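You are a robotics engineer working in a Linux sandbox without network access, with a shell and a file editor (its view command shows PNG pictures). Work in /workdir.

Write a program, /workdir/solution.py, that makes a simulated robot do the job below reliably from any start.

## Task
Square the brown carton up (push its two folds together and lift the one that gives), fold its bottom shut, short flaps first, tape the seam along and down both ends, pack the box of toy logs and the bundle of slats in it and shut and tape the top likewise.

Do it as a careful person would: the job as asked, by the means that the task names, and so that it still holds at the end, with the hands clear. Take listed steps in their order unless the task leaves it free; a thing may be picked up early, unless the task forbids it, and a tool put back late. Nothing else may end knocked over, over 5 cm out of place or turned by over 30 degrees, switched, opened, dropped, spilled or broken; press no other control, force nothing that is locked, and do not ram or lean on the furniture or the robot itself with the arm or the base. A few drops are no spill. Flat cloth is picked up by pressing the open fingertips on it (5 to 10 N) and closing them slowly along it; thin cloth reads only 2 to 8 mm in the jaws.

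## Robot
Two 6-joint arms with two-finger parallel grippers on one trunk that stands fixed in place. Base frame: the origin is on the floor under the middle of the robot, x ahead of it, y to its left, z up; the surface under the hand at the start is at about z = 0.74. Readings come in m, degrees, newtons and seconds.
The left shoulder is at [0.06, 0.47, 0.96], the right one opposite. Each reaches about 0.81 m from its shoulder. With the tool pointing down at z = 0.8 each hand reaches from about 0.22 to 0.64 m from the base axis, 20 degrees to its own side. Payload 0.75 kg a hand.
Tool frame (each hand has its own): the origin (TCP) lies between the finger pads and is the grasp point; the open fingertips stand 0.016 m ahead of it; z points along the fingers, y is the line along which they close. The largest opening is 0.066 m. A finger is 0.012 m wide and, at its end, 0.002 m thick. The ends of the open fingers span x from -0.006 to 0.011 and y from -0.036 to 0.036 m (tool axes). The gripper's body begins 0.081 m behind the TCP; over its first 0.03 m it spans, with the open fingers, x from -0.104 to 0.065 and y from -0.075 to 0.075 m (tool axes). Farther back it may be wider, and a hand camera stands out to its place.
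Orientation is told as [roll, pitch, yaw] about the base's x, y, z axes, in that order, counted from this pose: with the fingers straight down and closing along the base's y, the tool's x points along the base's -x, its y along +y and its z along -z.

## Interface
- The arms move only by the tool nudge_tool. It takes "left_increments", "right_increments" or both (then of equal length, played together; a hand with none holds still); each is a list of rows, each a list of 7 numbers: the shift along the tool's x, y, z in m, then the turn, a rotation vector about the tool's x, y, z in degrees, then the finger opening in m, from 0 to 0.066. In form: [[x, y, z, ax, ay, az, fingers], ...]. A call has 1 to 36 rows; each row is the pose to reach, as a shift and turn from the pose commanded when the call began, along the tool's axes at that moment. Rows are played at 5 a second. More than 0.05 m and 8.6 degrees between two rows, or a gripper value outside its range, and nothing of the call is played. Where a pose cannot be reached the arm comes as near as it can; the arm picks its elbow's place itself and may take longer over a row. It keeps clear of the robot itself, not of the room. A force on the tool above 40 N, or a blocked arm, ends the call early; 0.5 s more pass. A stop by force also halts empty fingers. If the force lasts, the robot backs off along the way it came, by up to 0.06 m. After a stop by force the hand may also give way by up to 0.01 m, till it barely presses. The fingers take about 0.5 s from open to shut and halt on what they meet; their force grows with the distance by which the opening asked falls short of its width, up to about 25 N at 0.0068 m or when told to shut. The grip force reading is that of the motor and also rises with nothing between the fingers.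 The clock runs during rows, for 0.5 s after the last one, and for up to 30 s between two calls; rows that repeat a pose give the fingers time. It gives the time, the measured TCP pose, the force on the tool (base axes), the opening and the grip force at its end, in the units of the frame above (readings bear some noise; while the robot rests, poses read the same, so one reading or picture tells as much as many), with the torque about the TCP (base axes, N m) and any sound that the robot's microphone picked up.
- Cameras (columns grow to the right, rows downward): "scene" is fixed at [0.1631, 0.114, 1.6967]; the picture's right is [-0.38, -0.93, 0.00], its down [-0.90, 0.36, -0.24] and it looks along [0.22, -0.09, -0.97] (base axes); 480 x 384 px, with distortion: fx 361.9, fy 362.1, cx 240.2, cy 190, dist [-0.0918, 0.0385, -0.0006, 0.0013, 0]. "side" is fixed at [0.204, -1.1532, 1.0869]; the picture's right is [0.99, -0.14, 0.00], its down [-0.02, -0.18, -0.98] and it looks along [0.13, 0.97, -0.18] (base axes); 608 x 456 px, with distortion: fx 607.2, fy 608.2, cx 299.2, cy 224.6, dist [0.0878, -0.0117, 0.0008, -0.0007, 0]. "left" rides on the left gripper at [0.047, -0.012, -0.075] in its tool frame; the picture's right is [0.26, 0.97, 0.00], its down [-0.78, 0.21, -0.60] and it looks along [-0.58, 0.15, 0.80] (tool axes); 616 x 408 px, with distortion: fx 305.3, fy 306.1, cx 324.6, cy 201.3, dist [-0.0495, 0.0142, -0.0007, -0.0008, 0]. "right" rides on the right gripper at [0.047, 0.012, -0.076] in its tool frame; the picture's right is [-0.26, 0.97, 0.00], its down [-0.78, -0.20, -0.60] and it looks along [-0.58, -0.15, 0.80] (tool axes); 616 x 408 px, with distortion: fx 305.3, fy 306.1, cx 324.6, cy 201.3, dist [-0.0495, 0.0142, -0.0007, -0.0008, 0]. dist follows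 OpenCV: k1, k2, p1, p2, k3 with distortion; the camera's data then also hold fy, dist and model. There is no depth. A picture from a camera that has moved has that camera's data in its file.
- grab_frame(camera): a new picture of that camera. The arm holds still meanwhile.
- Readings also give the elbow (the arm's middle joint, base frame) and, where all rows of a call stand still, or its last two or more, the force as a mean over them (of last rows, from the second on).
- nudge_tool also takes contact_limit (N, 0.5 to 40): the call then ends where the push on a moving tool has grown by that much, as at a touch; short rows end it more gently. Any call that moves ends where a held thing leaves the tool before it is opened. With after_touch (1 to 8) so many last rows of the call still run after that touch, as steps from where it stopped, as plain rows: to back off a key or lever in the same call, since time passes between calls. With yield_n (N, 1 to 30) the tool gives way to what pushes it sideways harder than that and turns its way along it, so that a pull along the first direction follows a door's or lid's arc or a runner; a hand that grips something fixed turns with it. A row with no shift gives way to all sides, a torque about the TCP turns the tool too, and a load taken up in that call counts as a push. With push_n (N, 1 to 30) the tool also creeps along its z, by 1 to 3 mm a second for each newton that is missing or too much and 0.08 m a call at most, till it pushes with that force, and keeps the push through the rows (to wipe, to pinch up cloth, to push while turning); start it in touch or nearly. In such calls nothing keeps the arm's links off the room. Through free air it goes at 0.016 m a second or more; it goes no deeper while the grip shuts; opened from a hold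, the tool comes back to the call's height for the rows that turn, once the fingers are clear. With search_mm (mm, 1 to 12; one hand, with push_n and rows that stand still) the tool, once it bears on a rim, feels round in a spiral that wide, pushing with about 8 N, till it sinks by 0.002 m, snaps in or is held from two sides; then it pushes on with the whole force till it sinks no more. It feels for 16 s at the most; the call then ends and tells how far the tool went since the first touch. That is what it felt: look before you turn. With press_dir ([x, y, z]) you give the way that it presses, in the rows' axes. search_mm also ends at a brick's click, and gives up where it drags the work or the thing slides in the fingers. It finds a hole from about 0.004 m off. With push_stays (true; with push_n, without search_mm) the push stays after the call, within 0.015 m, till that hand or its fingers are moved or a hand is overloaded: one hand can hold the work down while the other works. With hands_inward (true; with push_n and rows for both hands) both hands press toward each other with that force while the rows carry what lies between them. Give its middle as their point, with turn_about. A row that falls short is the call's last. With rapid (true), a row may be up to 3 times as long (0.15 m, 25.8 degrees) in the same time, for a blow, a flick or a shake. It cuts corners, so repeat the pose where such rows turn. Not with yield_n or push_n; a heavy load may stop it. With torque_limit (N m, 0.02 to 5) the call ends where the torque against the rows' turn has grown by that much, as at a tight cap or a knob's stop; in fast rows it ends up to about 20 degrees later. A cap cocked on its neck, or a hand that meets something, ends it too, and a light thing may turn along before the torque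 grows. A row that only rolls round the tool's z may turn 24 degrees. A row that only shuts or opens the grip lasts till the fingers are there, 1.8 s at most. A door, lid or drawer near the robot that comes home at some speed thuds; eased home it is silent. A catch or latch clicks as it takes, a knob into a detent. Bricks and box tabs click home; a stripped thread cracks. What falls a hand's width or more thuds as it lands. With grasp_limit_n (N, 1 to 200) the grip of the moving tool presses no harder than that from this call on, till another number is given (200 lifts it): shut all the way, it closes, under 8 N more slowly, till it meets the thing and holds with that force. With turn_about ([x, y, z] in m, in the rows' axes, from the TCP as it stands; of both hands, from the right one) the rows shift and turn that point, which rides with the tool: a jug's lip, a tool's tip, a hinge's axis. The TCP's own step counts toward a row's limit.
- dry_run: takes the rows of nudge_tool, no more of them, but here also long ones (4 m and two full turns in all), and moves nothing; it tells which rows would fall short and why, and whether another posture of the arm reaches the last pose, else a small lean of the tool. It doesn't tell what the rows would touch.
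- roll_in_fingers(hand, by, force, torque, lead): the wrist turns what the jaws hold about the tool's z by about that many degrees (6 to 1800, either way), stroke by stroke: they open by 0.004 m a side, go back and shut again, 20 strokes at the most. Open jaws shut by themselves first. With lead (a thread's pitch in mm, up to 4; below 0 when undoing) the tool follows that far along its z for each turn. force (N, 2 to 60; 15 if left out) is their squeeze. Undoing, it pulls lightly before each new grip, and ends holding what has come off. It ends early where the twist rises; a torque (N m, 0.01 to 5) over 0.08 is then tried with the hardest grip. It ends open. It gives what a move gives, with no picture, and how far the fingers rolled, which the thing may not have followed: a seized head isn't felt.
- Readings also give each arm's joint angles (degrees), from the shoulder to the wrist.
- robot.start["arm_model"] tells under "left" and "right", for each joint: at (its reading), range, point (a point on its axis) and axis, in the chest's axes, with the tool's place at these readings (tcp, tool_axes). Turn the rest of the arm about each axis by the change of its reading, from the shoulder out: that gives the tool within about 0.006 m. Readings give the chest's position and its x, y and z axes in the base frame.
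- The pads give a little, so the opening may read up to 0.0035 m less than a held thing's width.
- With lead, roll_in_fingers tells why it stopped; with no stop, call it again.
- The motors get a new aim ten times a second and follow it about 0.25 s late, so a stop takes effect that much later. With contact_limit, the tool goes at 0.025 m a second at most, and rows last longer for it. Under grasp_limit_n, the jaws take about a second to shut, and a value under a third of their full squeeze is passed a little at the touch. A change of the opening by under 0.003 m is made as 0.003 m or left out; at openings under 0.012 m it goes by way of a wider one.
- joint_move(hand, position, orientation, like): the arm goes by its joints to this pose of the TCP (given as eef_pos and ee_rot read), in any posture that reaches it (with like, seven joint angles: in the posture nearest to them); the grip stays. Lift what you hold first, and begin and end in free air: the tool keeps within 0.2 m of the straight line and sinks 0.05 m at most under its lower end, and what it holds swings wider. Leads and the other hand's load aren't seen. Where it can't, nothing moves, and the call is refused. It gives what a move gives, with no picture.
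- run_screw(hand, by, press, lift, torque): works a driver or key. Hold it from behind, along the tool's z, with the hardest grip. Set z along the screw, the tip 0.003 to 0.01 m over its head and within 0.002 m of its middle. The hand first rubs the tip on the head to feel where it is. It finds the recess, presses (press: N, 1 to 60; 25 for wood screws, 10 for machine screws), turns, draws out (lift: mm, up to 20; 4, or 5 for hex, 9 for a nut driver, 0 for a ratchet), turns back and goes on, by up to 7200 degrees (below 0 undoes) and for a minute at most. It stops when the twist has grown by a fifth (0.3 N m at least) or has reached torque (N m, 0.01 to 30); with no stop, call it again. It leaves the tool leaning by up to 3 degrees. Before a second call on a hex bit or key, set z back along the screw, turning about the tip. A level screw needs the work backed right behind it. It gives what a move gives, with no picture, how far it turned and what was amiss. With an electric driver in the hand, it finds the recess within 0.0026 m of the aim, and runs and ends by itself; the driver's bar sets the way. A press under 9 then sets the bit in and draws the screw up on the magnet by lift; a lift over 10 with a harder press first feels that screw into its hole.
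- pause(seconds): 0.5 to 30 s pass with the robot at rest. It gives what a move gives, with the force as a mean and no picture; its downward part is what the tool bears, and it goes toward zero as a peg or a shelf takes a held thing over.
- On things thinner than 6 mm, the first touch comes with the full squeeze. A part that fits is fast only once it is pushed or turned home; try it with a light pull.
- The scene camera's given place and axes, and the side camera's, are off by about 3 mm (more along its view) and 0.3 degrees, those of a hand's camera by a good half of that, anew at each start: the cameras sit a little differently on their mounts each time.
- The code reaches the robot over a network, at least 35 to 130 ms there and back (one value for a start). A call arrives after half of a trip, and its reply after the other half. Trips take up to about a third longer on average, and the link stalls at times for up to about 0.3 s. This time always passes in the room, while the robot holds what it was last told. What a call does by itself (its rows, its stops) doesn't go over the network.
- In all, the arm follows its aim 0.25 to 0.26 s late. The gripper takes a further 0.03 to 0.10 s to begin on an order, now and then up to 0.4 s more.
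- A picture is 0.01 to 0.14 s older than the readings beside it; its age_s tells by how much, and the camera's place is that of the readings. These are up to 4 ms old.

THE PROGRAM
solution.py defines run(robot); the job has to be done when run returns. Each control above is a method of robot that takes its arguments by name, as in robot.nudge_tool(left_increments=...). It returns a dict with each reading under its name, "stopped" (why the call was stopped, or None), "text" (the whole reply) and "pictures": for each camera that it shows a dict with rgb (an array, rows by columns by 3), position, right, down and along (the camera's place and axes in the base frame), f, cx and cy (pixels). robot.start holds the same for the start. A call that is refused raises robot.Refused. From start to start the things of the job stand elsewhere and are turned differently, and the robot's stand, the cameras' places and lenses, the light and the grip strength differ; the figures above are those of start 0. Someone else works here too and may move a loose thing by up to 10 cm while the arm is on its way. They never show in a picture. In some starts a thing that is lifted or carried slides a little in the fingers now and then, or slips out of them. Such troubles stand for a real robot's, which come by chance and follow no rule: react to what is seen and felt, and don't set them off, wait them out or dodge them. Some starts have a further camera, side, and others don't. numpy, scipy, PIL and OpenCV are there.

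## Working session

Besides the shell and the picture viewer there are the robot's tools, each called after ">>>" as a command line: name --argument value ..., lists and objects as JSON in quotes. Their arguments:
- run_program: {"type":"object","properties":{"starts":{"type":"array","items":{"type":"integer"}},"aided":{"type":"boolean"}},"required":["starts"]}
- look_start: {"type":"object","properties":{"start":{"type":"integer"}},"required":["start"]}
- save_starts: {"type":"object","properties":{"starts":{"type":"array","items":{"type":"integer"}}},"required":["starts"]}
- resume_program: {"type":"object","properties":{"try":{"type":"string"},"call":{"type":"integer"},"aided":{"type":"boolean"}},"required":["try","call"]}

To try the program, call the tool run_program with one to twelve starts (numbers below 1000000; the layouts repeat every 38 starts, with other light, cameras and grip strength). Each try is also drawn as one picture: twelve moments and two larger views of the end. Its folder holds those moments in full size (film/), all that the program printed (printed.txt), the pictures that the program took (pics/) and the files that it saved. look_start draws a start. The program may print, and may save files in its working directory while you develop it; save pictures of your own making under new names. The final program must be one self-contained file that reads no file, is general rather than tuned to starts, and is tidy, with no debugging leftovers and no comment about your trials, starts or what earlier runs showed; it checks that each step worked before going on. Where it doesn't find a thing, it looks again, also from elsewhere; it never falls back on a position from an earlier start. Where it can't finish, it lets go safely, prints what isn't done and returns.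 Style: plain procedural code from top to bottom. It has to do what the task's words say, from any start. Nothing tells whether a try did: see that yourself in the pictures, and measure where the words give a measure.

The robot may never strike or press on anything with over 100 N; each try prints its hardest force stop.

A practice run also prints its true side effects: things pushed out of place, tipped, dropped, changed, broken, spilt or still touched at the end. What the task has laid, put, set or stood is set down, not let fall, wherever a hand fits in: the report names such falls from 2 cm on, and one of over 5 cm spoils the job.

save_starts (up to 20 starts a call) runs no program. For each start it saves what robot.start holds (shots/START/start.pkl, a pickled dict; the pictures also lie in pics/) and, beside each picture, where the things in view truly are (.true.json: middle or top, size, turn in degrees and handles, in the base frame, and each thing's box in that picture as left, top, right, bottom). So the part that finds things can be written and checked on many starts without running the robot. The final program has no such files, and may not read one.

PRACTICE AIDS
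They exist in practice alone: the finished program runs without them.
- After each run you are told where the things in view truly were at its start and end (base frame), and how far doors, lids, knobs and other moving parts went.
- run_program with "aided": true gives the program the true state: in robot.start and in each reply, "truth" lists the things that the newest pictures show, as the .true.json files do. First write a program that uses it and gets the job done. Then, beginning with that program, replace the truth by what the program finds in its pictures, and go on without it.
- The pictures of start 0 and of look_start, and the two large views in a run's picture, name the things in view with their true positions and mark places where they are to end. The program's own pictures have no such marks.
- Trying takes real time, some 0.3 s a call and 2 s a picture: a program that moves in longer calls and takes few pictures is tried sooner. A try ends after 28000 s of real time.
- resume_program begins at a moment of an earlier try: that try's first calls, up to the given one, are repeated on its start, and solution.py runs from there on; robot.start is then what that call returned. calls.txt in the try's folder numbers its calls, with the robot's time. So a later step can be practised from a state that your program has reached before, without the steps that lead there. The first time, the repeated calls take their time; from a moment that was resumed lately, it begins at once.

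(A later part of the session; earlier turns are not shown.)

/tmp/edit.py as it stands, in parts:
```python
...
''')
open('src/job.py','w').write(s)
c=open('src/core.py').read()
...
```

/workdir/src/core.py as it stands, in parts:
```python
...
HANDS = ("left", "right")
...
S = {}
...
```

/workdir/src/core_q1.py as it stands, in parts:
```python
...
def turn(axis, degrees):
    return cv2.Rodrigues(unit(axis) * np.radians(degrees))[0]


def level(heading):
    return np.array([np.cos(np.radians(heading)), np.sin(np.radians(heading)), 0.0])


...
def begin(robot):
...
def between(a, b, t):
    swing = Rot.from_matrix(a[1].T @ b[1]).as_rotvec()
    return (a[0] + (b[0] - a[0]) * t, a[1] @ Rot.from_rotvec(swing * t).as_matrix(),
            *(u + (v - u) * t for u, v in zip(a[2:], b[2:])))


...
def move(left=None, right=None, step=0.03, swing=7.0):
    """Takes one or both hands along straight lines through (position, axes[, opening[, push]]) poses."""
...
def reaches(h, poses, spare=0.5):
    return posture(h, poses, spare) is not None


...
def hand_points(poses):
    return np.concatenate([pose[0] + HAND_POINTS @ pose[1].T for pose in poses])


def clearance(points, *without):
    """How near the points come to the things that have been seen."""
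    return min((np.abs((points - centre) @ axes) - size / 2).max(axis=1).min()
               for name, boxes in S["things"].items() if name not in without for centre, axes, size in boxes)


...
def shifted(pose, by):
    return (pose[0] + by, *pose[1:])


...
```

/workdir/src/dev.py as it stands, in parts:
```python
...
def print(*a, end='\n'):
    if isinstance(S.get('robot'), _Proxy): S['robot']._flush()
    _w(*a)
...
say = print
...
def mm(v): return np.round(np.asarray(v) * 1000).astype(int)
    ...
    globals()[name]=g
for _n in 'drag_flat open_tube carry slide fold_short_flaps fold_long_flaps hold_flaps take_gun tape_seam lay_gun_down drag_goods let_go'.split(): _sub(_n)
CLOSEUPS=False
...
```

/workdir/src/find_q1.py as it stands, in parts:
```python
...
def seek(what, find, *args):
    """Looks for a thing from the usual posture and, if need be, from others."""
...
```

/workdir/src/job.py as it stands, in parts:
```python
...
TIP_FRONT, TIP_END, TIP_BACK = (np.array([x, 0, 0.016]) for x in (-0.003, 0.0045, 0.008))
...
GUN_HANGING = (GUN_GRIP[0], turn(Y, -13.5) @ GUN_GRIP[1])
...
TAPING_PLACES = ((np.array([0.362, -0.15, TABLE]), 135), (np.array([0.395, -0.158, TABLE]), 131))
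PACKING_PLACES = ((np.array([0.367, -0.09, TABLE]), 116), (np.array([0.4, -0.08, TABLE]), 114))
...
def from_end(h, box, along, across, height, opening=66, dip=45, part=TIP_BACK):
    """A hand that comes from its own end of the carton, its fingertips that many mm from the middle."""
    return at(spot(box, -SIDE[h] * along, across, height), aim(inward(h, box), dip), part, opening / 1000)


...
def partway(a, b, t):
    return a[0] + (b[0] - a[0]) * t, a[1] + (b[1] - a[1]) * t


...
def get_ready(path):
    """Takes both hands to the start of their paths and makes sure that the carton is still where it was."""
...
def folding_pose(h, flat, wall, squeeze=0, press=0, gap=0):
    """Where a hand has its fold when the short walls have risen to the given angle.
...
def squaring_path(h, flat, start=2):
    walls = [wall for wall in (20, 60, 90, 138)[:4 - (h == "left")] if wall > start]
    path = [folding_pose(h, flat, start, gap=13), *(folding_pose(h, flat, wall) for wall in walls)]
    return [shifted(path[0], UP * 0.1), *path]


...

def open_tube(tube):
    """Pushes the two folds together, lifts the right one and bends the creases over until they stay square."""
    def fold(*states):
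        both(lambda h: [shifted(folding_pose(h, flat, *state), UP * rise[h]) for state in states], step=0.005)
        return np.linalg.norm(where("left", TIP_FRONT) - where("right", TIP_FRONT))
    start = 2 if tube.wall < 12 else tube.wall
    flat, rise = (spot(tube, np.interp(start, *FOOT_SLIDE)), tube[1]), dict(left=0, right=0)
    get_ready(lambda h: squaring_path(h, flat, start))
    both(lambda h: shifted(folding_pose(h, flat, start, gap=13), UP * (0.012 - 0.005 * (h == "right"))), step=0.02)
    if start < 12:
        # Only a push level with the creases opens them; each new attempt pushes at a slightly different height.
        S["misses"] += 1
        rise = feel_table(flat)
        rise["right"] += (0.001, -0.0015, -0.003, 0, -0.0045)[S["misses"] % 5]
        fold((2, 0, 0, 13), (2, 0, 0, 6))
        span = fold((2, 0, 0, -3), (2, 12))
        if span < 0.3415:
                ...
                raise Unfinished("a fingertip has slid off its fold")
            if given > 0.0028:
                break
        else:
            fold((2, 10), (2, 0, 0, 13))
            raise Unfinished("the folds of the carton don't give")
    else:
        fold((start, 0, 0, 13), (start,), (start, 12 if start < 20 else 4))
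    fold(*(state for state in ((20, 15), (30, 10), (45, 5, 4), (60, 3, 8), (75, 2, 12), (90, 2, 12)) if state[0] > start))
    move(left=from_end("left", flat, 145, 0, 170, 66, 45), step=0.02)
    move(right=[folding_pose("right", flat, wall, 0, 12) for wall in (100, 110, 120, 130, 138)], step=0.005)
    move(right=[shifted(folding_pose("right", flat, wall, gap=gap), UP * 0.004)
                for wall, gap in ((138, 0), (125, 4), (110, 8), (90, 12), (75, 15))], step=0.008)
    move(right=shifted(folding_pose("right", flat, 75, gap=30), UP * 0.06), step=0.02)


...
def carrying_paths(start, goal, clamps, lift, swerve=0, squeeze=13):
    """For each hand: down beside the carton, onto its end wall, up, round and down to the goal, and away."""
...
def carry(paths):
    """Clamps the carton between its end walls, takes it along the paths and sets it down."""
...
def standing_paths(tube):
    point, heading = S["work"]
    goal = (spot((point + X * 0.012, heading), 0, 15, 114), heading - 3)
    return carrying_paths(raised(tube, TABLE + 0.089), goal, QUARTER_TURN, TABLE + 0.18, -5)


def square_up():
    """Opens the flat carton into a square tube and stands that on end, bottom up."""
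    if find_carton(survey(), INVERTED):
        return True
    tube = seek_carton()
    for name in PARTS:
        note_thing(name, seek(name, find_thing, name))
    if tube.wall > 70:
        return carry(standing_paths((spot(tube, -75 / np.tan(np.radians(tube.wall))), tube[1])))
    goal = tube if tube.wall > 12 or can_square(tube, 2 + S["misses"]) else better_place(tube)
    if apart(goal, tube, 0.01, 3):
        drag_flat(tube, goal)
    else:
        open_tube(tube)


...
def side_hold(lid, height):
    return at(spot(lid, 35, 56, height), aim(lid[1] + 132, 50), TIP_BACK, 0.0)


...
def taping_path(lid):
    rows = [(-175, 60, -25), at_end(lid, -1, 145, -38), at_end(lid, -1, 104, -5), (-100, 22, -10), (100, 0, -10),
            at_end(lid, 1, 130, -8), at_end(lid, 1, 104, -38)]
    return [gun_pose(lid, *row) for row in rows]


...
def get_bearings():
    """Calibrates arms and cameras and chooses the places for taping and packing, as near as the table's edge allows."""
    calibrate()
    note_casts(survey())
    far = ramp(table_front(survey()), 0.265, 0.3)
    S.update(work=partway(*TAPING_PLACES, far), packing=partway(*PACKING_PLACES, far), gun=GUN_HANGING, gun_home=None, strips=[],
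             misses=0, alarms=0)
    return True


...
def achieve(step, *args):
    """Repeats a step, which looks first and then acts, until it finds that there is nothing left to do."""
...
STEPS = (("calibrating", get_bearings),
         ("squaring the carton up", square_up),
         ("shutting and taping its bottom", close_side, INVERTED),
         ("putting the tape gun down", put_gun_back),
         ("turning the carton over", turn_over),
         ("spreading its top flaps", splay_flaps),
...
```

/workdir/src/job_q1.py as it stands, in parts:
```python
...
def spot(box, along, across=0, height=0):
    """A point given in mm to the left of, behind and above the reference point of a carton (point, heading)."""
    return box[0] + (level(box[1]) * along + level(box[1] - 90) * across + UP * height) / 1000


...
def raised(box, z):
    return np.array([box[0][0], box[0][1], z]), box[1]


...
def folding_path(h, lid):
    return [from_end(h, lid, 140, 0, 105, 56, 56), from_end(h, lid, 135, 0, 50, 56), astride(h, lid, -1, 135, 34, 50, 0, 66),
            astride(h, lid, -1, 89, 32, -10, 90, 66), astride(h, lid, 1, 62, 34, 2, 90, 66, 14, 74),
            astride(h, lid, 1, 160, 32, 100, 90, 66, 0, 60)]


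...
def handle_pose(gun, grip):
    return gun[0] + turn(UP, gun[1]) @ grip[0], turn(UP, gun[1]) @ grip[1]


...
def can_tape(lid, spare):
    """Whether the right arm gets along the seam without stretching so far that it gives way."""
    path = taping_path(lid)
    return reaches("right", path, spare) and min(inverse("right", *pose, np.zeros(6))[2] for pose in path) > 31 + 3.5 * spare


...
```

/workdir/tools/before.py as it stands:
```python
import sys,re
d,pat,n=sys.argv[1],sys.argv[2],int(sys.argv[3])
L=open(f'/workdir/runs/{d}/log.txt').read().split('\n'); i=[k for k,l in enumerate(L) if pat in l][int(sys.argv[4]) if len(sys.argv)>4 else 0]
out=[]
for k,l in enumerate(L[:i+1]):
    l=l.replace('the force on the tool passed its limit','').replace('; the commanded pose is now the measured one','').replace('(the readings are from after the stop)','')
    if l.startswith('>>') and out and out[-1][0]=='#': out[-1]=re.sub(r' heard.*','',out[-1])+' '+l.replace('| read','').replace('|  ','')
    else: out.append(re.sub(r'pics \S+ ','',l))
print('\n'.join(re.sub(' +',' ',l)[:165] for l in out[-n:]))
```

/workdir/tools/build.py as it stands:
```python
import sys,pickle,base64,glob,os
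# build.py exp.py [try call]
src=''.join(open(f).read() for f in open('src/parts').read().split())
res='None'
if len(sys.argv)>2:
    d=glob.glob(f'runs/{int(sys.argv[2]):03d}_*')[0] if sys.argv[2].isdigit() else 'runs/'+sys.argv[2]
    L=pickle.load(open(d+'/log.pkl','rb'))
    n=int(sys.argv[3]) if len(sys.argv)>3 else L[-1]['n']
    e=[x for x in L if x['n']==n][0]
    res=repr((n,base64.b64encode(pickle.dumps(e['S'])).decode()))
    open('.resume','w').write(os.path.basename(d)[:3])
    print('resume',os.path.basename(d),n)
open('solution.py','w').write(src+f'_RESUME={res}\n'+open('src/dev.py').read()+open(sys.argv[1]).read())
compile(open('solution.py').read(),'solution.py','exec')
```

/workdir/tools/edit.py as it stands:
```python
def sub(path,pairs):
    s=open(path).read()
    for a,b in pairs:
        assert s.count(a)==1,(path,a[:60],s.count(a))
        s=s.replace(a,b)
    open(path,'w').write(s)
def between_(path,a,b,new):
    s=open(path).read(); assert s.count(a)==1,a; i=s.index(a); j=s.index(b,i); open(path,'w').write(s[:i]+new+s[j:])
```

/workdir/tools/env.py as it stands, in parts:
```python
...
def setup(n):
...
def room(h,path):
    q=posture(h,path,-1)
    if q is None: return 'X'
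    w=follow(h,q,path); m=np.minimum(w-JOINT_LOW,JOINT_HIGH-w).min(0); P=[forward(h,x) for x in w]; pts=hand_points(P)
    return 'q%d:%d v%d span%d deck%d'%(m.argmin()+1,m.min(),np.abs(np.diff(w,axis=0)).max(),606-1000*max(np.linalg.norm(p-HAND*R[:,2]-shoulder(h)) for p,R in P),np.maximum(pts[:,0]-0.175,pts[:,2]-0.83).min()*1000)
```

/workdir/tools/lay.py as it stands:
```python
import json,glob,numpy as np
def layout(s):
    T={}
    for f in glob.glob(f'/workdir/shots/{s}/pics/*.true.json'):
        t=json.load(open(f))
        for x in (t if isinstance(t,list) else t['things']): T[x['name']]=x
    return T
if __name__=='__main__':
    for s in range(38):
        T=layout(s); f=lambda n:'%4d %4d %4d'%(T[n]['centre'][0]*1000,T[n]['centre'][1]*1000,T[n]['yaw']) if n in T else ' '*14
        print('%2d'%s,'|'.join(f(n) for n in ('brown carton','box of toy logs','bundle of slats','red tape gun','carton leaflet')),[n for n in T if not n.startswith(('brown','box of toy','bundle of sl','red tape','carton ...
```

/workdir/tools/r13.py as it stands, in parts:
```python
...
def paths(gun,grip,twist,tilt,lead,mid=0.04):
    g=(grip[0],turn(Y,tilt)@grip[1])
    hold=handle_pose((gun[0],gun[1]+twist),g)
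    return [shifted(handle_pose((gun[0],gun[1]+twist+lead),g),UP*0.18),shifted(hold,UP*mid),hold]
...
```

```bash
cd /workdir && cat > /tmp/g.py <<'E'
exec(open('/workdir/tools/env.py').read())
T,flat=setup(2)
g=(np.array([0.362,-0.332,0.769]),0)
for x in (0.35,0.362,0.375):
 for y in (-0.15,-0.135,-0.12,-0.105):
  o=f"{x} {y}"
  for hd in (128,135,142):
    w=(np.array([x,y,TABLE]),hd)
    S['things']={'carton':[(spot(w,0,0,82),turn(UP,w[1]),np.array([.22,.15,.164]))]}
    cl=[]
    for tw in (0,8):
        hold,above=(handle_pose((g[0],g[1]+tw+by),GUN_GRIP) for by in (0,20))
        P=[between(shifted(above,UP*.18),shifted(hold,UP*.04),t) for t in np.linspace(0,1,8)]+[shifted(hold,UP*.02),hold]
        cl.append(int(1000*clearance(hand_points(P))))
    sp=[max([s for s in range(0,9) if can_tape(raised(w,TABLE+t/1000),s)] or [-1]) for t in (INVERTED,UPRIGHT)]
    fr=[max([s for s in range(0,12,2) if all(reaches(h,folding_path(h,raised(w,TABLE+t/1000)),s) for h in HANDS)] or [-1]) for t in (INVERTED,UPRIGHT)]
    o+=f" | {hd} cl{cl} tape{sp} fold{fr}"
  print(o)
E
time python3 /tmp/g.py; grep -n "FIND carton\(162\|92\).*-> \[" runs/107_start74/log.txt runs/103_start36/log.txt | sed 's/pics.*->//' | cut -c1-150; grep -c -i "trouble" runs/103_start36/log.txt;  python3 tools/before.py 107_start74 "no tape is" 60 0
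```

```text
0.35 -0.15 | 128 cl[-9, -17] tape[2, 3] fold[10, 10] | 135 cl[-15, -11] tape[8, 8] fold[10, 10] | 142 cl[-6, -1] tape[1, 5] fold[10, 10]
0.35 -0.135 | 128 cl[0, -5] tape[-1, -1] fold[10, 10] | 135 cl[-5, 0] tape[7, 7] fold[10, 10] | 142 cl[5, 10] tape[2, 5] fold[10, 10]
0.35 -0.12 | 128 cl[11, 4] tape[-1, -1] fold[10, 10] | 135 cl[5, 10] tape[4, 5] fold[10, 10] | 142 cl[16, 22] tape[2, 5] fold[10, 10]
0.35 -0.105 | 128 cl[20, 15] tape[-1, -1] fold[10, 10] | 135 cl[15, 20] tape[2, 2] fold[10, 10] | 142 cl[28, 34] tape[2, 5] fold[10, 10]
0.362 -0.15 | 128 cl[-16, -12] tape[2, 3] fold[10, 10] | 135 cl[-9, -2] tape[7, 8] fold[10, 10] | 142 cl[0, 6] tape[-1, 2] fold[10, 10]
0.362 -0.135 | 128 cl[-5, -3] tape[-1, -1] fold[10, 10] | 135 cl[1, 7] tape[7, 8] fold[10, 10] | 142 cl[12, 17] tape[-1, 3] fold[10, 10]
0.362 -0.12 | 128 cl[3, 5] tape[-1, -1] fold[10, 10] | 135 cl[11, 18] tape[5, 6] fold[10, 10] | 142 cl[24, 29] tape[-1, 3] fold[10, 10]
0.362 -0.105 | 128 cl[15, 15] tape[-1, -1] fold[10, 10] | 135 cl[22, 29] tape[2, 3] fold[10, 10] | 142 cl[36, 41] tape[-1, 3] fold[8, 10]
0.375 -0.15 | 128 cl[-10, -3] tape[3, 3] fold[10, 10] | 135 cl[0, 1] tape[5, 7] fold[10, 10] | 142 cl[8, 14] tape[-1, -1] fold[6, 10]
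0.375 -0.135 | 128 cl[0, 6] tape[-1, 0] fold[10, 10] | 135 cl[10, 12] tape[5, 8] fold[10, 10] | 142 cl[20, 25] tape[-1, -1] fold[6, 10]
0.375 -0.12 | 128 cl[8, 16] tape[-1, -1] fold[10, 10] | 135 cl[21, 22] tape[5, 6] fold[10, 10] | 142 cl[32, 37] tape[-1, 0] fold[6, 10]
0.375 -0.105 | 128 cl[17, 25] tape[-1, -1] fold[10, 10] | 135 cl[31, 33] tape[3, 3] fold[10, 10] | 142 cl[44, 49] tape[-1, 0] fold[4, 10]
runs/107_start74/log.txt:81:  FIND carton162  [ 365 -151] y135 w89 f[2 1 2] err[3 4] 0.0 || bb=0 fb=0 lb=0 rb=-0 | C[ 362 -155  856] y135
runs/107_start74/log.txt:84:  FIND carton162  [ 365 -152] y135 w89 f[2 1 2] err[3 3] 0.2 || bb=0 fb=0 lb=0 rb=-0 | C[ 362 -155  856] y135
runs/107_start74/log.txt:116:  FIND carton162  [ 357 -150] y133 w91 f[88 89 92] err[0 5] 0.1 || bt=2 ft=1 lw=91 | C[ 357 -155  856] y133
runs/107_start74/log.txt:212:  FIND carton162  [ 358 -138] y138 w89 f[55 54 90] err[1 4] 0.7 || bb=52 fb=53 lb=89 rb=89 | C[ 357 -142  856] y137 gun[ 
runs/107_start74/log.txt:222:  FIND carton162  [ 357 -138] y138 w90 f[90 88 91] err[2 6] 0.9 || ft=2 lw=87 | C[ 355 -144  856] y137
runs/107_start74/log.txt:343:  FIND carton162  [ 361 -139] y139 w88 f[88 86 94] err[2 4] 0.1 || | C[ 360 -144  856] y139 gun[ 454 -314  769    2    0]
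runs/107_start74/log.txt:361:  FIND carton162  [ 361 -139] y139 w88 f[87 86 93] err[1 4] 0.2 || | C[ 360 -144  856] y139
runs/107_start74/log.txt:380:  FIND carton162  [367 -85] y115 w90 f[90 91 91] || bt=1
runs/107_start74/log.txt:383:  FIND carton92  [367 -86] y115 w93 f[4 1 2] || bt=1
runs/107_start74/log.txt:385:  FIND carton92  [367 -86] y115 w93 f[4 1 2] || bt=1
runs/107_start74/log.txt:396:  FIND carton92  [365 -87] y114 w93 f[-14 -15   2] || bt=-16 ft=-15
runs/107_start74/log.txt:398:  FIND carton92  [365 -87] y114 w93 f[-14 -15   2] || bt=-16 ft=-15
runs/107_start74/log.txt:414:  FIND carton92  [366 -87] y114 w91 f[-14 -14   2] || bt=-15 ft=-15 logs[ 372 -110  768  -67    0]
runs/107_start74/log.txt:417:  FIND carton92  [366 -87] y114 w91 f[-14 -14   2] || bt=-15 ft=-15
runs/107_start74/log.txt:432:  FIND carton92  [365 -88] y114 w91 f[-13 -16   2] || bt=-15 ft=-15 slats[ 371 -110  804  -66    0]
runs/107_start74/log.txt:435:  FIND carton92  [365 -88] y114 w91 f[-13 -16   2] || bt=-15 ft=-15
runs/107_start74/log.txt:456:  FIND carton92  [ 366 -141] y132 w94 f[-14 -14  -3] err[1 5] 0.3 || bt=-15 ft=-15 | C[ 365 -147  787] y131 logs[ 378 -16
runs/107_start74/log.txt:485:  FIND carton92  [ 359 -139] y130 w92 f[89 90 90] err[0 5] 0.6 || bt=90 ft=90 lt=90 rt=90 lw=87 | C[ 358 -145  787] y129 
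runs/107_start74/log.txt:523:  FIND carton92  [ 357 -138] y130 w90 f[54 52 89] err[3 3] -0.2 || bt=53 ft=53 rt=89 | C[ 354 -142  787] y131 logs[ 367 -
runs/107_start74/log.txt:533:  FIND carton92  [ 355 -135] y131 w93 f[90 90 91] err[0 6] 0.6 || bt=90 ft=90 lt=90 rt=90 lw=87 | C[ 354 -142  787] y131
runs/107_start74/log.txt:656:  FIND carton92  [ 358 -137] y131 w91 f[89 87 92] err[2 4] -0.3 || bt=90 ft=90 rt=90 | C[ 356 -141  787] y131 gun[ 452 -3
runs/103_start36/log.txt:80:  FIND carton162  [ 365 -152] y135 w88 f[2 2 2] err[2 3] -0.4 || bb=0 fb=0 lb=-0 rb=0 ft=1 | C[ 362 -154  856] y135
runs/103_start36/log.txt:82:  FIND carton162  [ 365 -152] y135 w88 f[2 2 2] err[2 3] -0.4 || bb=0 fb=0 lb=-0 rb=0 ft=1 | C[ 362 -154  856] y135
runs/103_start36/log.txt:111:  FIND carton162  [ 360 -149] y134 w91 f[88 91 91] err[-1  4] -0.5 || bt=3 ft=-1 lw=89 | C[ 360 -153  856] y135
runs/103_start36/log.txt:234:  FIND carton162  [ 359 -148] y136 w88 f[88 87 92] err[0 4] 0.2 || ft=1 | C[ 360 -152  856] y135 gun[ 451 -315  769    0 
runs/103_start36/log.txt:251:  FIND carton162  [ 360 -150] y135 w90 f[88 89 92] err[0 5] -0.4 || ft=2 lw=88 | C[ 360 -155  856] y135
runs/103_start36/log.txt:374:  FIND carton162  [ 361 -149] y136 w90 f[91 88 91] err[0 4] 0.3 || ft=1 | C[ 361 -153  856] y136 gun[ 449 -316  769    1 
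runs/103_start36/log.txt:391:  FIND carton162  [ 360 -150] y136 w89 f[50 52 90] err[-1  6] -0.1 || ft=2 lw=88 | C[ 361 -156  856] y136
runs/103_start36/log.txt:510:  FIND carton162  [ 364 -150] y138 w90 f[88 88 92] err[0 3] -0.1 || ft=1 | C[ 364 -154  856] y138 gun[ 447 -313  769   -1
runs/103_start36/log.txt:528:  FIND carton162  [ 364 -150] y138 w89 f[89 87 91] err[0 4] -0.1 || ft=1 | C[ 364 -154  856] y138
runs/103_start36/log.txt:548:  FIND carton162  [364 -89] y115 w91 f[90 92 91] || ft=1
runs/103_start36/log.txt:551:  FIND carton92  [365 -89] y115 w92 f[2 1 2] || ft=1
runs/103_start36/log.txt:553:  FIND carton92  [365 -89] y115 w92 f[2 1 2] || ft=1
runs/103_start36/log.txt:564:  FIND carton92  [362 -91] y112 w91 f[-14 -16   2] || bt=-16 ft=-16
runs/103_start36/log.txt:566:  FIND carton92  [362 -91] y112 w91 f[-14 -16   2] || bt=-16 ft=-16
runs/103_start36/log.txt:582:  FIND carton92  [360 -91] y113 w91 f[-15 -16   2] || bt=-16 ft=-16 logs[ 365 -113  768  -69    0]
runs/103_start36/log.txt:585:  FIND carton92  [360 -91] y113 w91 f[-15 -16   2] || bt=-16 ft=-16
runs/103_start36/log.txt:600:  FIND carton92  [359 -91] y113 w91 f[-14 -16   2] || bt=-16 ft=-16 slats[ 364 -112  804  -67    0]
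runs/103_start36/log.txt:603:  FIND carton92  [359 -91] y113 w91 f[-14 -16   2] || bt=-16 ft=-16
runs/103_start36/log.txt:627:  FIND carton92  [ 364 -142] y133 w92 f[-13 -15   1] err[-1  2] 0.4 || bt=-16 ft=-16 | C[ 364 -144  787] y132 logs[ 377 -
runs/103_start36/log.txt:657:  FIND carton92  [ 358 -139] y131 w91 f[89 91 91] err[0 4] 0.7 || bt=90 ft=90 lt=90 rt=90 lw=88 | C[ 358 -143  787] y131 
runs/103_start36/log.txt:773:  FIND carton92  [ 360 -143] y131 w90 f[88 91 91] err[0 2] -0.2 || bt=90 ft=90 rt=90 | C[ 360 -145  787] y131 gun[ 442 -3
0
#113 t196 | l [323 -58 927] e[5 1 -4] a0.3 F[-3 11 3] w64.6
#114 t198 | l [320 -59 907] e[2 1 -3] a0.3 F[-4 10 14] w64.3
#115 t205 | l [328 -98 969] e[0 0 0] a0.2 F[-5 13 -1] w64.0
#116 t207 | l [327 -103 919] e[5 3 -2] a0.9 F[-1 5 24] w64.3
#117 t210 | r [483 -311 999] e[0 0 -1] a0.2 F[-11 -1 -4] w64.0
#118 t212 | r [461 -390 1150] e[1 0 0] a0.2 F[2 1 -4] w64.0
 FIND carton162 [57/0/5 88/0/4] 1.0s -> [ 357 -150] y133 w91 f[88 89 92] err[0 5] 0.1 || bt=2 ft=1 lw=91 | C[ 357 -155 856] y133
 SHUT 0.99 120 True
-- take_gun
#121 t214 | r [460 -390 1152] e[0 0 2] a0.4 F[6 2 1] w64.0
#122 t217 | r [399 -340 939] e[1 -1 1] a0.5 F[1 0 4] w64.0
 FIND gun [76/6/0 71/3/0] -> [ 364 -328] y1 err[2 4] 1.0
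#125 t218 | r [398 -341 936] e[0 -1 -2] a0.5 F[3 2 2] w64.0
#126 t220 | r [414 -331 881] e[0 0 0] a0.1 F[1 -2 2] w65.9 stopped in row 9 (right hand): at 42 N 
Trouble with the tape gun: stopped in row 9 (right hand): at 42 N 
#127 t223 | r [399 -338 938] e[0 2 0] a1.0 F[2 0 -6] w65.9
#128 t224 | r [399 -339 938] e[1 1 0] a0.5 F[3 4 0] w65.9
#129 t224 | r [399 -339 938] e[1 1 0] a0.4 F[4 4 0] w65.9
#130 t225 | r [399 -339 938] e[1 1 0] a0.4 F[3 3 1] w65.9
 FIND gun [76/6/0 73/3/0] -> [ 364 -328] y1 err[2 4] 0.9
#133 t226 | r [399 -339 938] e[1 1 0] a0.5 F[3 3 -1] w65.9
#134 t229 | r [399 -329 799] e[-1 -2 1] a0.7 F[1 -2 3] w65.9
#135 t231 | r [402 -329 769] e[2 -1 1] a0.8 F[-2 -4 5] w65.9
#136 t232 | r [402 -329 766] e[2 -1 0] a0.7 F[-4 -4 5] w65.9
#137 t232 | r [402 -329 764] e[2 -2 0] a0.7 F[-5 -5 5] w65.6
#138 t233 | r [402 -329 763] e[2 -1 1] a0.7 F[-5 -4 5] w65.6
#139 t234 | r [403 -328 761] e[3 -1 1] a0.8 F[0 -2 4] w65.6
#140 t235 | r [404 -328 760] e[4 0 2] a0.8 F[-1 -2 5] w65.9
#141 t237 | r [404 -328 760] e[4 0 2] a0.9 F[-2 -4 5] w21.8
#142 t242 | r [399 -340 1038] e[0 0 0] a0.3 F[2 0 -8] w21.8
-- tape_seam
#143 t246 | r [563 -353 1125] e[0 0 -2] a0.6 F[-2 1 -1] w21.8
 GRIP pic 145 [34 0 -7] [-0. 4.9 -0.1] true: pry -0.7 piv -0.6 roller err [ 4 4 -6] bb=77 fb=80 lb=89 rb=89 bt=4 lw=88 | C[ 364 -149 856] y137 gun[ 543 -360 1070 144
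#146 t250 | r [593 -393 921] e[-1 0 -1] a0.7 F[-12 4 -3] w21.8 >> -145 -38 -64 0 0 [-145 -1 -41]
#147 t252 | r [582 -380 924] e[0 0 1] a0.7 F[13 -3 -8] w21.8 >> -128 -37 -64 0 0 [-128 0 -37]
#148 t253 | r [579 -378 925] e[1 -3 3] a1.3 F[14 -6 -8] w21.8 >> -121 -37 -64 0 0 [-125 0 -38]
#149 t254 | r [578 -377 926] e[2 -4 4] a1.7 F[15 -6 -8] w21.8 >> -118 -37 -64 0 0 [-125 1 -38]
#150 t254 | r [577 -377 927] e[3 -6 4] a2.0 F[16 -6 -8] w21.8 >> -116 -37 -64 0 0 [-124 1 -38]
#151 t255 | r [575 -377 927] e[3 -8 4] a2.1 F[15 -7 -8] w21.8 >> -114 -37 -64 0 0 [-123 1 -38]
#152 t256 | r [574 -377 927] e[4 -9 5] a2.1 F[15 -8 -7] w21.8 >> -111 -37 -64 0 0 [-122 0 -38]
#153 t257 | r [573 -376 927] e[4 -10 4] a2.1 F[15 -8 -8] w21.8 >> -108 -37 -64 0 0 [-120 0 -38]
#154 t258 | r [578 -376 923] e[0 0 0] a0.5 F[-10 2 -2] w21.8 >> -122 -37 -64 0 0 [-123 1 -38]
#155 t259 | r [578 -376 941] e[0 -1 3] a0.9 F[1 0 -9] w21.8 >> -122 -21 -64 0 0 [-124 0 -21]
#156 t260 | r [575 -374 941] e[1 -3 3] a1.3 F[15 -6 -8] w21.8 >> -115 -21 -64 0 0 [-120 1 -22]
#157 t261 | r [574 -374 942] e[2 -5 3] a1.6 F[15 -7 -7] w21.8 >> -113 -21 -64 0 0 [-119 1 -22]
#158 t262 | r [573 -374 942] e[3 -7 4] a1.9 F[16 -8 -8] w21.8 >> -110 -21 -64 0 0 [-119 1 -22]
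#159 t263 | r [572 -374 942] e[4 -9 4] a2.1 F[16 -8 -7] w21.8 >> -108 -21 -64 0 0 [-118 1 -22]
#160 t263 | r [570 -374 942] e[4 -10 4] a2.2 F[16 -8 -7] w21.8 >> -105 -21 -64 0 0 [-117 1 -23]
#161 t265 | r [576 -374 938] e[0 0 0] a0.5 F[-11 3 -2] w21.8 >> -119 -21 -64 0 0 [-120 0 -22]
#162 t266 | r [577 -374 960] e[1 0 3] a0.8 F[4 0 -8] w21.8 >> -119 -2 -64 0 0 [-121 1 -2]
#163 t267 | r [572 -370 961] e[1 -2 3] a0.8 F[14 -4 -6] w21.8 >> -112 -2 -64 0 0 [-115 0 0]
#164 t268 | r [571 -370 962] e[2 -4 5] a0.8 F[13 -5 -6] w21.8 >> -109 -2 -64 0 0 [-113 1 2]
#165 t269 | r [569 -367 964] e[1 -3 6] a0.8 F[13 -5 -5] w21.8 >> -107 -2 -64 0 0 [-110 2 4]
#166 t270 | r [571 -369 961] e[0 -1 4] a0.7 F[-9 1 1] w21.8 >> -112 -2 -64 0 0 [-112 1 3]
#167 t276 | r [526 -321 1084] e[-1 0 1] a0.2 F[10 -2 -3] w21.8 >> -112 24 -30 [-112 0 25]
#168 t281 | r [477 -275 1097] e[1 -4 5] a1.2 F[10 0 0] w21.8 >> -101 -1 -10 0 0 -3 [-108 -4 3]
#169 t284 | r [470 -267 1104] e[-1 -1 11] a1.3 F[8 1 5] w21.8 >> -94 -1 -10 0 0 -3 [-94 0 10]
#170 t286 | r [453 -251 1103] e[0 -2 11] a1.7 F[8 1 4] w21.8 >> -69 -2 -10 0 0 -5 [-71 -1 9]
#171 t290 | r [409 -203 1102] e[-1 -1 10] a1.3 F[6 2 5] w21.8 >> -5 -2 -10 0 0 -5 [-5 -2 8]
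Trouble: no tape is coming off the roll
real	0m12.284s
user	0m12.258s
sys	0m0.087s
```

```bash
cd /workdir && python3 - <<'E'
import sys; sys.path.insert(0,'tools')
from edit import *
sub('src/job.py',[
('''def open_tube(tube):
''','''def push_back(tube):
    """Pushes an opened carton that has slid too far to the left back over the table, by its left wall."""
    inset, height, _ = np.interp(tube.wall, [15, 45], [125, 70]) * level(tube.wall)
    path = [from_end("left", tube, 107 - inset + gap, 0, height + above, 55, 55, TIP_FRONT)
            for gap, above in ((30, 130), (20, 4), (-60, 4), (-30, 130))]
    get_ready({"left": path, "right": [LOOKOUTS[0]["right"]]}.get)
    for pose, step in zip(path[1:], (0.02, 0.006, 0.02)):
        move(left=pose, step=step)


def open_tube(tube):
'''),
('''    get_ready(lambda h: squaring_path(h, flat, start))
''','''    paths = {h: squaring_path(h, flat, start) for h in HANDS}
    if start >= 12 and (clearance(hand_points(paths["left"]), "leaflet", "deck") < 0 or not reaches("right", paths["right"], 2)):
        return push_back(tube)
    get_ready(paths.get)
'''),
('(75, 2, 12), (90, 2, 12))','(75, 2, 13), (90, 2, 18))'),
('''    move(right=[folding_pose("right", flat, wall, 0, 12) for wall in (100, 110, 120, 130, 138)], step=0.005)
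''','''    move(right=[folding_pose("right", flat, wall, 0, press) for wall, press in ((100, 18), (110, 17), (120, 13), (130, 12), (138, 11))],
         step=0.005)
'''),
('''        return carry(standing_paths((spot(tube, -75 / np.tan(np.radians(tube.wall))), tube[1])))
''','''        paths = standing_paths((spot(tube, -75 / np.tan(np.radians(tube.wall))), tube[1]))
        return carry(paths) if reaches("right", paths["right"]) else push_back(tube)
'''),
('''    """Calibrates arms and cameras and chooses the places for taping and packing, as near as the table's edge allows."""
''','''    """Calibrates arms and cameras and chooses the places for taping and packing, clear of the table's edge and of the gun."""
'''),
('''    S.update(work=partway(*TAPING_PLACES, far), packing=partway(*PACKING_PLACES, far), gun=GUN_HANGING, gun_home=None, strips=[],
             misses=0, alarms=0)
''','''    aside = (1 - far) * np.clip(seek(GUN, find_thing, GUN)[0][1] + 0.356, 0, 0.028)
    S.update(work=shifted(partway(*TAPING_PLACES, far), Y * aside), packing=partway(*PACKING_PLACES, far), gun=GUN_HANGING,
             gun_home=None, strips=[], misses=0, alarms=0)
'''),
])
sub('src/dev.py',[("'drag_flat open_tube","'push_back drag_flat open_tube")])
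E
cat > /tmp/g.py <<'E'
exec(open('/workdir/tools/env.py').read())
T,flat=setup(2)
for dy in (0,0.028):
    S['work']=shifted(TAPING_PLACES[0],Y*dy); box=S['work']
    for tube in [((np.array([.437,-0.01,TABLE])),90),((np.array([.384,-0.05,TABLE])),90)]:
        P=standing_paths(tube); print(dy,'stand',[room(h,P[h]) for h in HANDS])
    for dh in (-4,0,4):
        b=(box[0],box[1]+dh)
        P=carrying_paths(raised(b, TABLE + 0.111), raised(S["packing"], TABLE + 0.054), ((181, -40, 0, -45), (1, 40, 0, 60)), TABLE + 0.195, -6)
        print(dy,dh,'turn',[room(h,P[h]) for h in HANDS])
    for top in (INVERTED,UPRIGHT):
        lid=raised(box,TABLE+top/1000); print(dy,top,'tape',room('right',taping_path(lid)),'side',room('left',[side_hold(lid,40),side_hold(lid,-20)]))
for wall in (15,30,63,84):
  for x,y in ((.484,.014),(.5,-.02),(.36,.08)):
    tube=Carton(np.array([x,y,TABLE]),81,wall,None,None)
    inset, height, _ = np.interp(tube.wall, [15, 45], [125, 70]) * level(tube.wall)
    path = [from_end("left", tube, 107 - inset + gap, 0, height + above, 55, 55, TIP_FRONT) for gap, above in ((30, 130), (20, 4), (-60, 4), (-30, 130))]
    print(wall,x,y,room('left',path),'lowest',mm(hand_points(path)[:,2].min()-TABLE))
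E
python3 /tmp/g.py
cat > exp/s1.py <<'E'
def experiment(robot):
    begin(robot)
    for _, step, *args in STEPS[:2]:
        if not achieve(step, *args): return say('NOT DONE')
    say('DONE')
E
python3 tools/build.py exp/s1.py
```

```text
0 stand ['q2:34 v9 span177 deck47', 'q2:21 v5 span122 deck216']
0 stand ['q2:37 v9 span192 deck47', 'q2:28 v5 span133 deck170']
0 -4 turn ['q6:36 v10 span190 deck39', 'q5:16 v6 span67 deck197']
0 0 turn ['q6:34 v11 span188 deck33', 'q5:12 v6 span50 deck197']
0 4 turn ['q6:32 v12 span185 deck27', 'q5:8 v6 span33 deck197']
0 162 tape q2:15 v10 span47 deck51 side q2:26 v2 span51 deck131
0 92 tape q2:16 v13 span64 deck16 side q2:20 v1 span66 deck128
0.028 stand ['q2:34 v9 span177 deck47', 'q2:21 v5 span122 deck216']
0.028 stand ['q2:37 v9 span203 deck47', 'q2:28 v5 span130 deck170']
0.028 -4 turn ['q2:36 v10 span213 deck39', 'q5:17 v6 span61 deck197']
0.028 0 turn ['q2:36 v11 span212 deck33', 'q5:14 v6 span44 deck197']
0.028 4 turn ['q2:36 v11 span209 deck27', 'q5:8 v6 span26 deck197']
0.028 162 tape q2:16 v9 span36 deck51 side q2:31 v1 span72 deck131
0.028 92 tape q2:10 v13 span40 deck16 side q2:24 v2 span88 deck128
15 0.484 0.014 q2:1 v6 span14 deck228 lowest 30
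15 0.5 -0.02 X lowest 30
15 0.36 0.08 q2:29 v3 span148 deck104 lowest 30
30 0.484 0.014 q2:9 v4 span32 deck234 lowest 46
30 0.5 -0.02 X lowest 46
30 0.36 0.08 q2:34 v3 span165 deck110 lowest 46
63 0.484 0.014 q2:17 v2 span51 deck242 lowest 60
63 0.5 -0.02 q2:8 v4 span20 deck258 lowest 60
63 0.36 0.08 q2:40 v3 span185 deck118 lowest 60
84 0.484 0.014 q2:20 v2 span58 deck246 lowest 67
84 0.5 -0.02 q2:12 v3 span28 deck262 lowest 67
84 0.36 0.08 q2:42 v3 span191 deck122 lowest 67
```

>>> resume_program --try "106_start69" --call 106 --aided true

```text
start 69: the program ran to its end; ended at 323 s after 86 calls; force stops 0; side effects: none; picture: runs/109_start69/film.png
truly, at the start (base frame, m): brown carton middle [0.437, -0.06, 0.742], turned -90.0 degrees; box of toy logs middle [0.367, 0.13, 0.761], turned 0.0 degrees; brown carton inside top [0.397, -0.06, 0.813], turned -90.0 degrees; bundle of slats middle [0.522, 0.156, 0.755], turned 6.0 degrees; brown carton back bottom flap middle [0.356, -0.2, 0.751], turned to 0.0 degrees (shut 90.0, open 0.0); brown carton back wall middle [0.437, -0.2, 0.751], turned to 178.0 degrees (shut 90.0, open 0.0); brown carton right bottom flap middle [0.36, -0.235, 0.744], turned to -0.0 degrees (shut 90.0, open 0.0); brown carton front bottom flap middle [0.356, -0.06, 0.742], turned to 0.0 degrees (shut 90.0, open 0.0); brown carton left bottom flap middle [0.36, -0.025, 0.748], turned to 0.0 degrees (shut 90.0, open 0.0); brown carton back top flap middle [0.518, -0.2, 0.751], turned to 0.0 degrees (shut 90.0, open 0.0); brown carton left wall middle [0.437, -0.025, 0.748], turned to 2.0 degrees (shut 90.0, open 0.0); brown carton front top flap middle [0.518, -0.06, 0.742], turned to 0.0 degrees (shut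 90.0, open 0.0); brown carton left top flap middle [0.514, -0.025, 0.748], turned to 0.0 degrees (shut 90.0, open 0.0); red tape gun middle [0.456, -0.415, 0.769], turned 0.0 degrees; carton leaflet middle [0.741, -0.13, 0.873], turned -90.0 degrees
truly, at the end (base frame, m): brown carton middle [0.31, -0.2, 0.856], turned -45.0 degrees; box of toy logs middle [0.367, 0.158, 0.761], turned 15.0 degrees; brown carton inside top [0.361, -0.15, 0.896], turned -45.0 degrees; bundle of slats middle [0.522, 0.156, 0.755], turned 6.0 degrees; brown carton right bottom flap middle [0.439, -0.229, 0.934], turned to 0.2 degrees (shut 90.0, open 0.0); brown carton front bottom flap middle [0.31, -0.2, 0.938], turned to 0.4 degrees (shut 90.0, open 0.0); brown carton right wall middle [0.439, -0.229, 0.856], turned to 85.9 degrees (shut 90.0, open 0.0); brown carton back bottom flap middle [0.418, -0.106, 0.938], turned to 0.1 degrees (shut 90.0, open 0.0); red tape gun middle [0.456, -0.415, 0.769], turned 0.0 degrees; brown carton right top flap middle [0.439, -0.229, 0.779], turned to -0.0 degrees (shut 90.0, open 0.0); brown carton back wall middle [0.418, -0.106, 0.856], turned to 94.1 degrees (shut 90.0, open 0.0); brown carton left bottom flap middle [0.289, -0.078, 0.934], turned to 1.3 degrees (shut 90.0, open 0.0); brown carton front top flap middle [0.31, -0.2, 0.775], turned to 0.5 degrees (shut 90.0, open 0.0)
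truly, parts that move: brown carton back bottom flap turns from 90 (shut) to 0 (open) degrees: 0 at the start, 0 to 0.1 on the way, 0.1 at the end; brown carton back wall turns from 90 (shut) to 0 (open) degrees: 178 at the start, 45 to 178 on the way, 94.1 at the end; brown carton right bottom flap turns from 90 (shut) to 0 (open) degrees: -0 at the start, -0 to 0.2 on the way, 0.2 at the end; brown carton front bottom flap turns from 90 (shut) to 0 (open) degrees: 0 at the start, 0 to 0.5 on the way, 0.4 at the end; brown carton left bottom flap turns from 90 (shut) to 0 (open) degrees: 0 at the start, 0 to 1.9 on the way, 1.3 at the end; brown carton back top flap turns from 90 (shut) to 0 (open) degrees: 0 at the start, 0 to 1.6 on the way, 1.6 at the end; brown carton left wall turns from 90 (shut) to 0 (open) degrees: 2 at the start, 2 to 135.1 on the way, 85.9 at the end; brown carton front top flap turns from 90 (shut) to 0 (open) degrees: 0 at the start, 0 to 0.5 on the way, 0.5 at the end
```

```bash
cd /workdir && python3 tools/before.py 109_start69 "DONE" 200 0 | grep -v "FIND \(logs\|slats\|gun\|carton162\)" | sed -n '16,80p'
```

```text
cal 0.13 35 work [ 362 -150 740] [ 0.7 0.1 -0.1 -1.4 -1.2 0.6] [-0.7 0.3 -0.1 1.4 -0.2 -1.6]
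== square_up
 FIND carton0 [95/0/2 93/0/8 87/1/4] 0.3s -> [487 12] y81 w68 f[] err[ 3 -2] -0.2 || bb=0 lb=2 lw=63 | C[479 -16 806] y81
-- open_tube
-- push_back
#27 t220 | l [510 135 948] e[4 2 2] a0.3 F[-11 5 0] w54.0
#28 t220 | r [458 -391 1150] e[-2 -1 0] a0.3 F[10 0 6] w65.9
 READY [ 1 -7] -1.9
#32 t223 | l [506 122 821] e[1 -1 1] a0.3 F[2 0 3] w54.0
#33 t226 | l [493 44 822] e[1 0 2] a0.2 F[-11 8 1] w54.0
#34 t228 | l [497 73 944] e[0 -1 -2] a0.1 F[0 -1 -5] w54.0
== square_up
#35 t231 | l [362 268 1179] e[2 -2 -1] a0.2 F[1 -1 -4] w64.0
 FIND carton0 [93/2/0 94/1/5 95/0/1] 0.3s -> [481 -19] y80 w47 f[] err[ 3 -2] -0.8 || bb=0 lb=2 rb=0 | C[471 -63 796] y81
-- open_tube
-- push_back
#39 t236 | l [501 81 933] e[3 0 1] a0.2 F[-10 6 -1] w55.0
#40 t237 | r [457 -391 1152] e[-3 -1 2] a0.2 F[-1 -1 -3] w65.9
 READY [ 1 -1] -0.3
#44 t239 | l [495 71 808] e[-1 1 2] a0.1 F[1 -1 4] w55.0
#45 t243 | l [483 -8 809] e[1 0 2] a0.1 F[-12 11 2] w55.0
#46 t245 | l [488 21 931] e[0 -1 -1] a0.3 F[1 -2 -5] w55.0
== square_up
#47 t247 | l [361 272 1177] e[1 2 -3] a0.2 F[1 0 -4] w65.0
#48 t248 | r [458 -390 1154] e[-2 0 4] a0.5 F[0 -1 0] w65.9
 FIND carton0 [92/1/0 94/0/3 95/0/0] 0.3s -> [471 -78] y80 w44 f[] err[ 2 -2] -0.4 || bb=0 rb=0 | C[ 460 -126 792] y80
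-- open_tube
#52 t254 | l [492 51 861] e[-2 3 2] a0.2 F[-12 9 0] w55.9
#53 t256 | r [432 -300 955] e[2 1 2] a0.3 F[1 0 4] w54.9
 READY [ 2 -1] -0.7
#57 t258 | l [491 48 768] e[-3 1 -4] a0.8 F[-10 6 2] w55.9 | r [431 -299 861] e[0 2 1] a0.3 F[2 1 4] w54.9
#58 t260 | l [491 34 761] e[-1 -1 2] a0.3 F[-12 12 3] w56.0 | r [434 -287 854] e[1 1 1] a0.5 F[-9 -5 2] w55.2
#59 t265 | l [492 23 780] e[4 8 -7] a0.9 F[15 -4 -5] w56.1 | r [447 -216 895] e[1 -1 -1] a0.5 F[-10 -7 19] w54.5
#60 t267 | l [501 90 927] e[-1 0 0] a0.4 F[13 -7 -2] w64.8
#61 t272 | r [473 -122 858] e[7 -12 7] a0.9 F[-14 -15 21] w55.4
#62 t278 | r [438 -266 894] e[1 0 -1] a0.3 F[11 5 0] w54.9
#63 t279 | r [434 -279 953] e[-1 1 1] a0.4 F[-1 0 -6] w54.9
== square_up
#64 t282 | l [361 268 1180] e[1 -2 0] a0.2 F[1 0 -3] w64.8
#65 t283 | r [458 -390 1150] e[-2 0 0] a0.2 F[-12 -1 -10] w65.9
 FIND carton0 [93/0/0 94/1/13 92/2/2] 0.3s -> [ 469 -100] y79 w83 f[] err[2 1] -0.5 || bb=0 rb=0 | C[ 465 -110 813] y78
-- carry
#69 t290 | l [492 36 994] e[-1 -1 13] a1.8 F[-8 4 0] w64.8
#70 t292 | l [492 37 993] e[-1 -1 12] a1.4 F[-4 2 0] w0.0
#71 t294 | r [446 -257 981] e[1 -1 3] a0.5 F[2 -1 4] w65.9
 READY [ -3 -10] 3.2
#75 t297 | l [494 38 840] e[1 0 0] a0.3 F[1 0 2] w0.0 | r [443 -255 839] e[-2 1 1] a0.1 F[-9 -1 4] w65.9
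#76 t299 | l [493 14 842] e[5 3 2] a0.8 F[-4 18 4] w0.0 | r [451 -230 840] e[1 0 3] a0.2 F[-11 -14 5] w65.9
#77 t306 | l [306 -46 927] e[1 0 -3] a0.5 F[0 -2 0] w0.0 | r [466 -237 925] e[1 0 0] a0.8 F[5 -8 -4] w65.9
#78 t310 | l [288 -26 864] e[0 0 -1] a0.2 F[5 -7 -6] w0.0 | r [483 -257 860] e[0 -1 1] a0.3 F[-10 0 4] w65.9
#79 t312 | l [288 -28 1004] e[0 -2 -2] a0.2 F[1 -2 -5] w0.0 | r [481 -257 997] e[-2 -1 -2] a0.2 F[0 0 -6] w65.9
== square_up
#80 t315 | l [363 268 1174] e[3 -2 -6] a1.2 F[-1 0 -5] w0.0
#81 t316 | l [363 268 1174] e[3 -2 -6] a1.1 F[0 0 0] w65.9
#82 t317 | l [363 268 1174] e[3 -2 -6] a0.9 F[6 -4 4] w65.9
#83 t323 | r [461 -389 1149] e[1 1 -1] a0.4 F[14 2 9] w65.9
DONE
```

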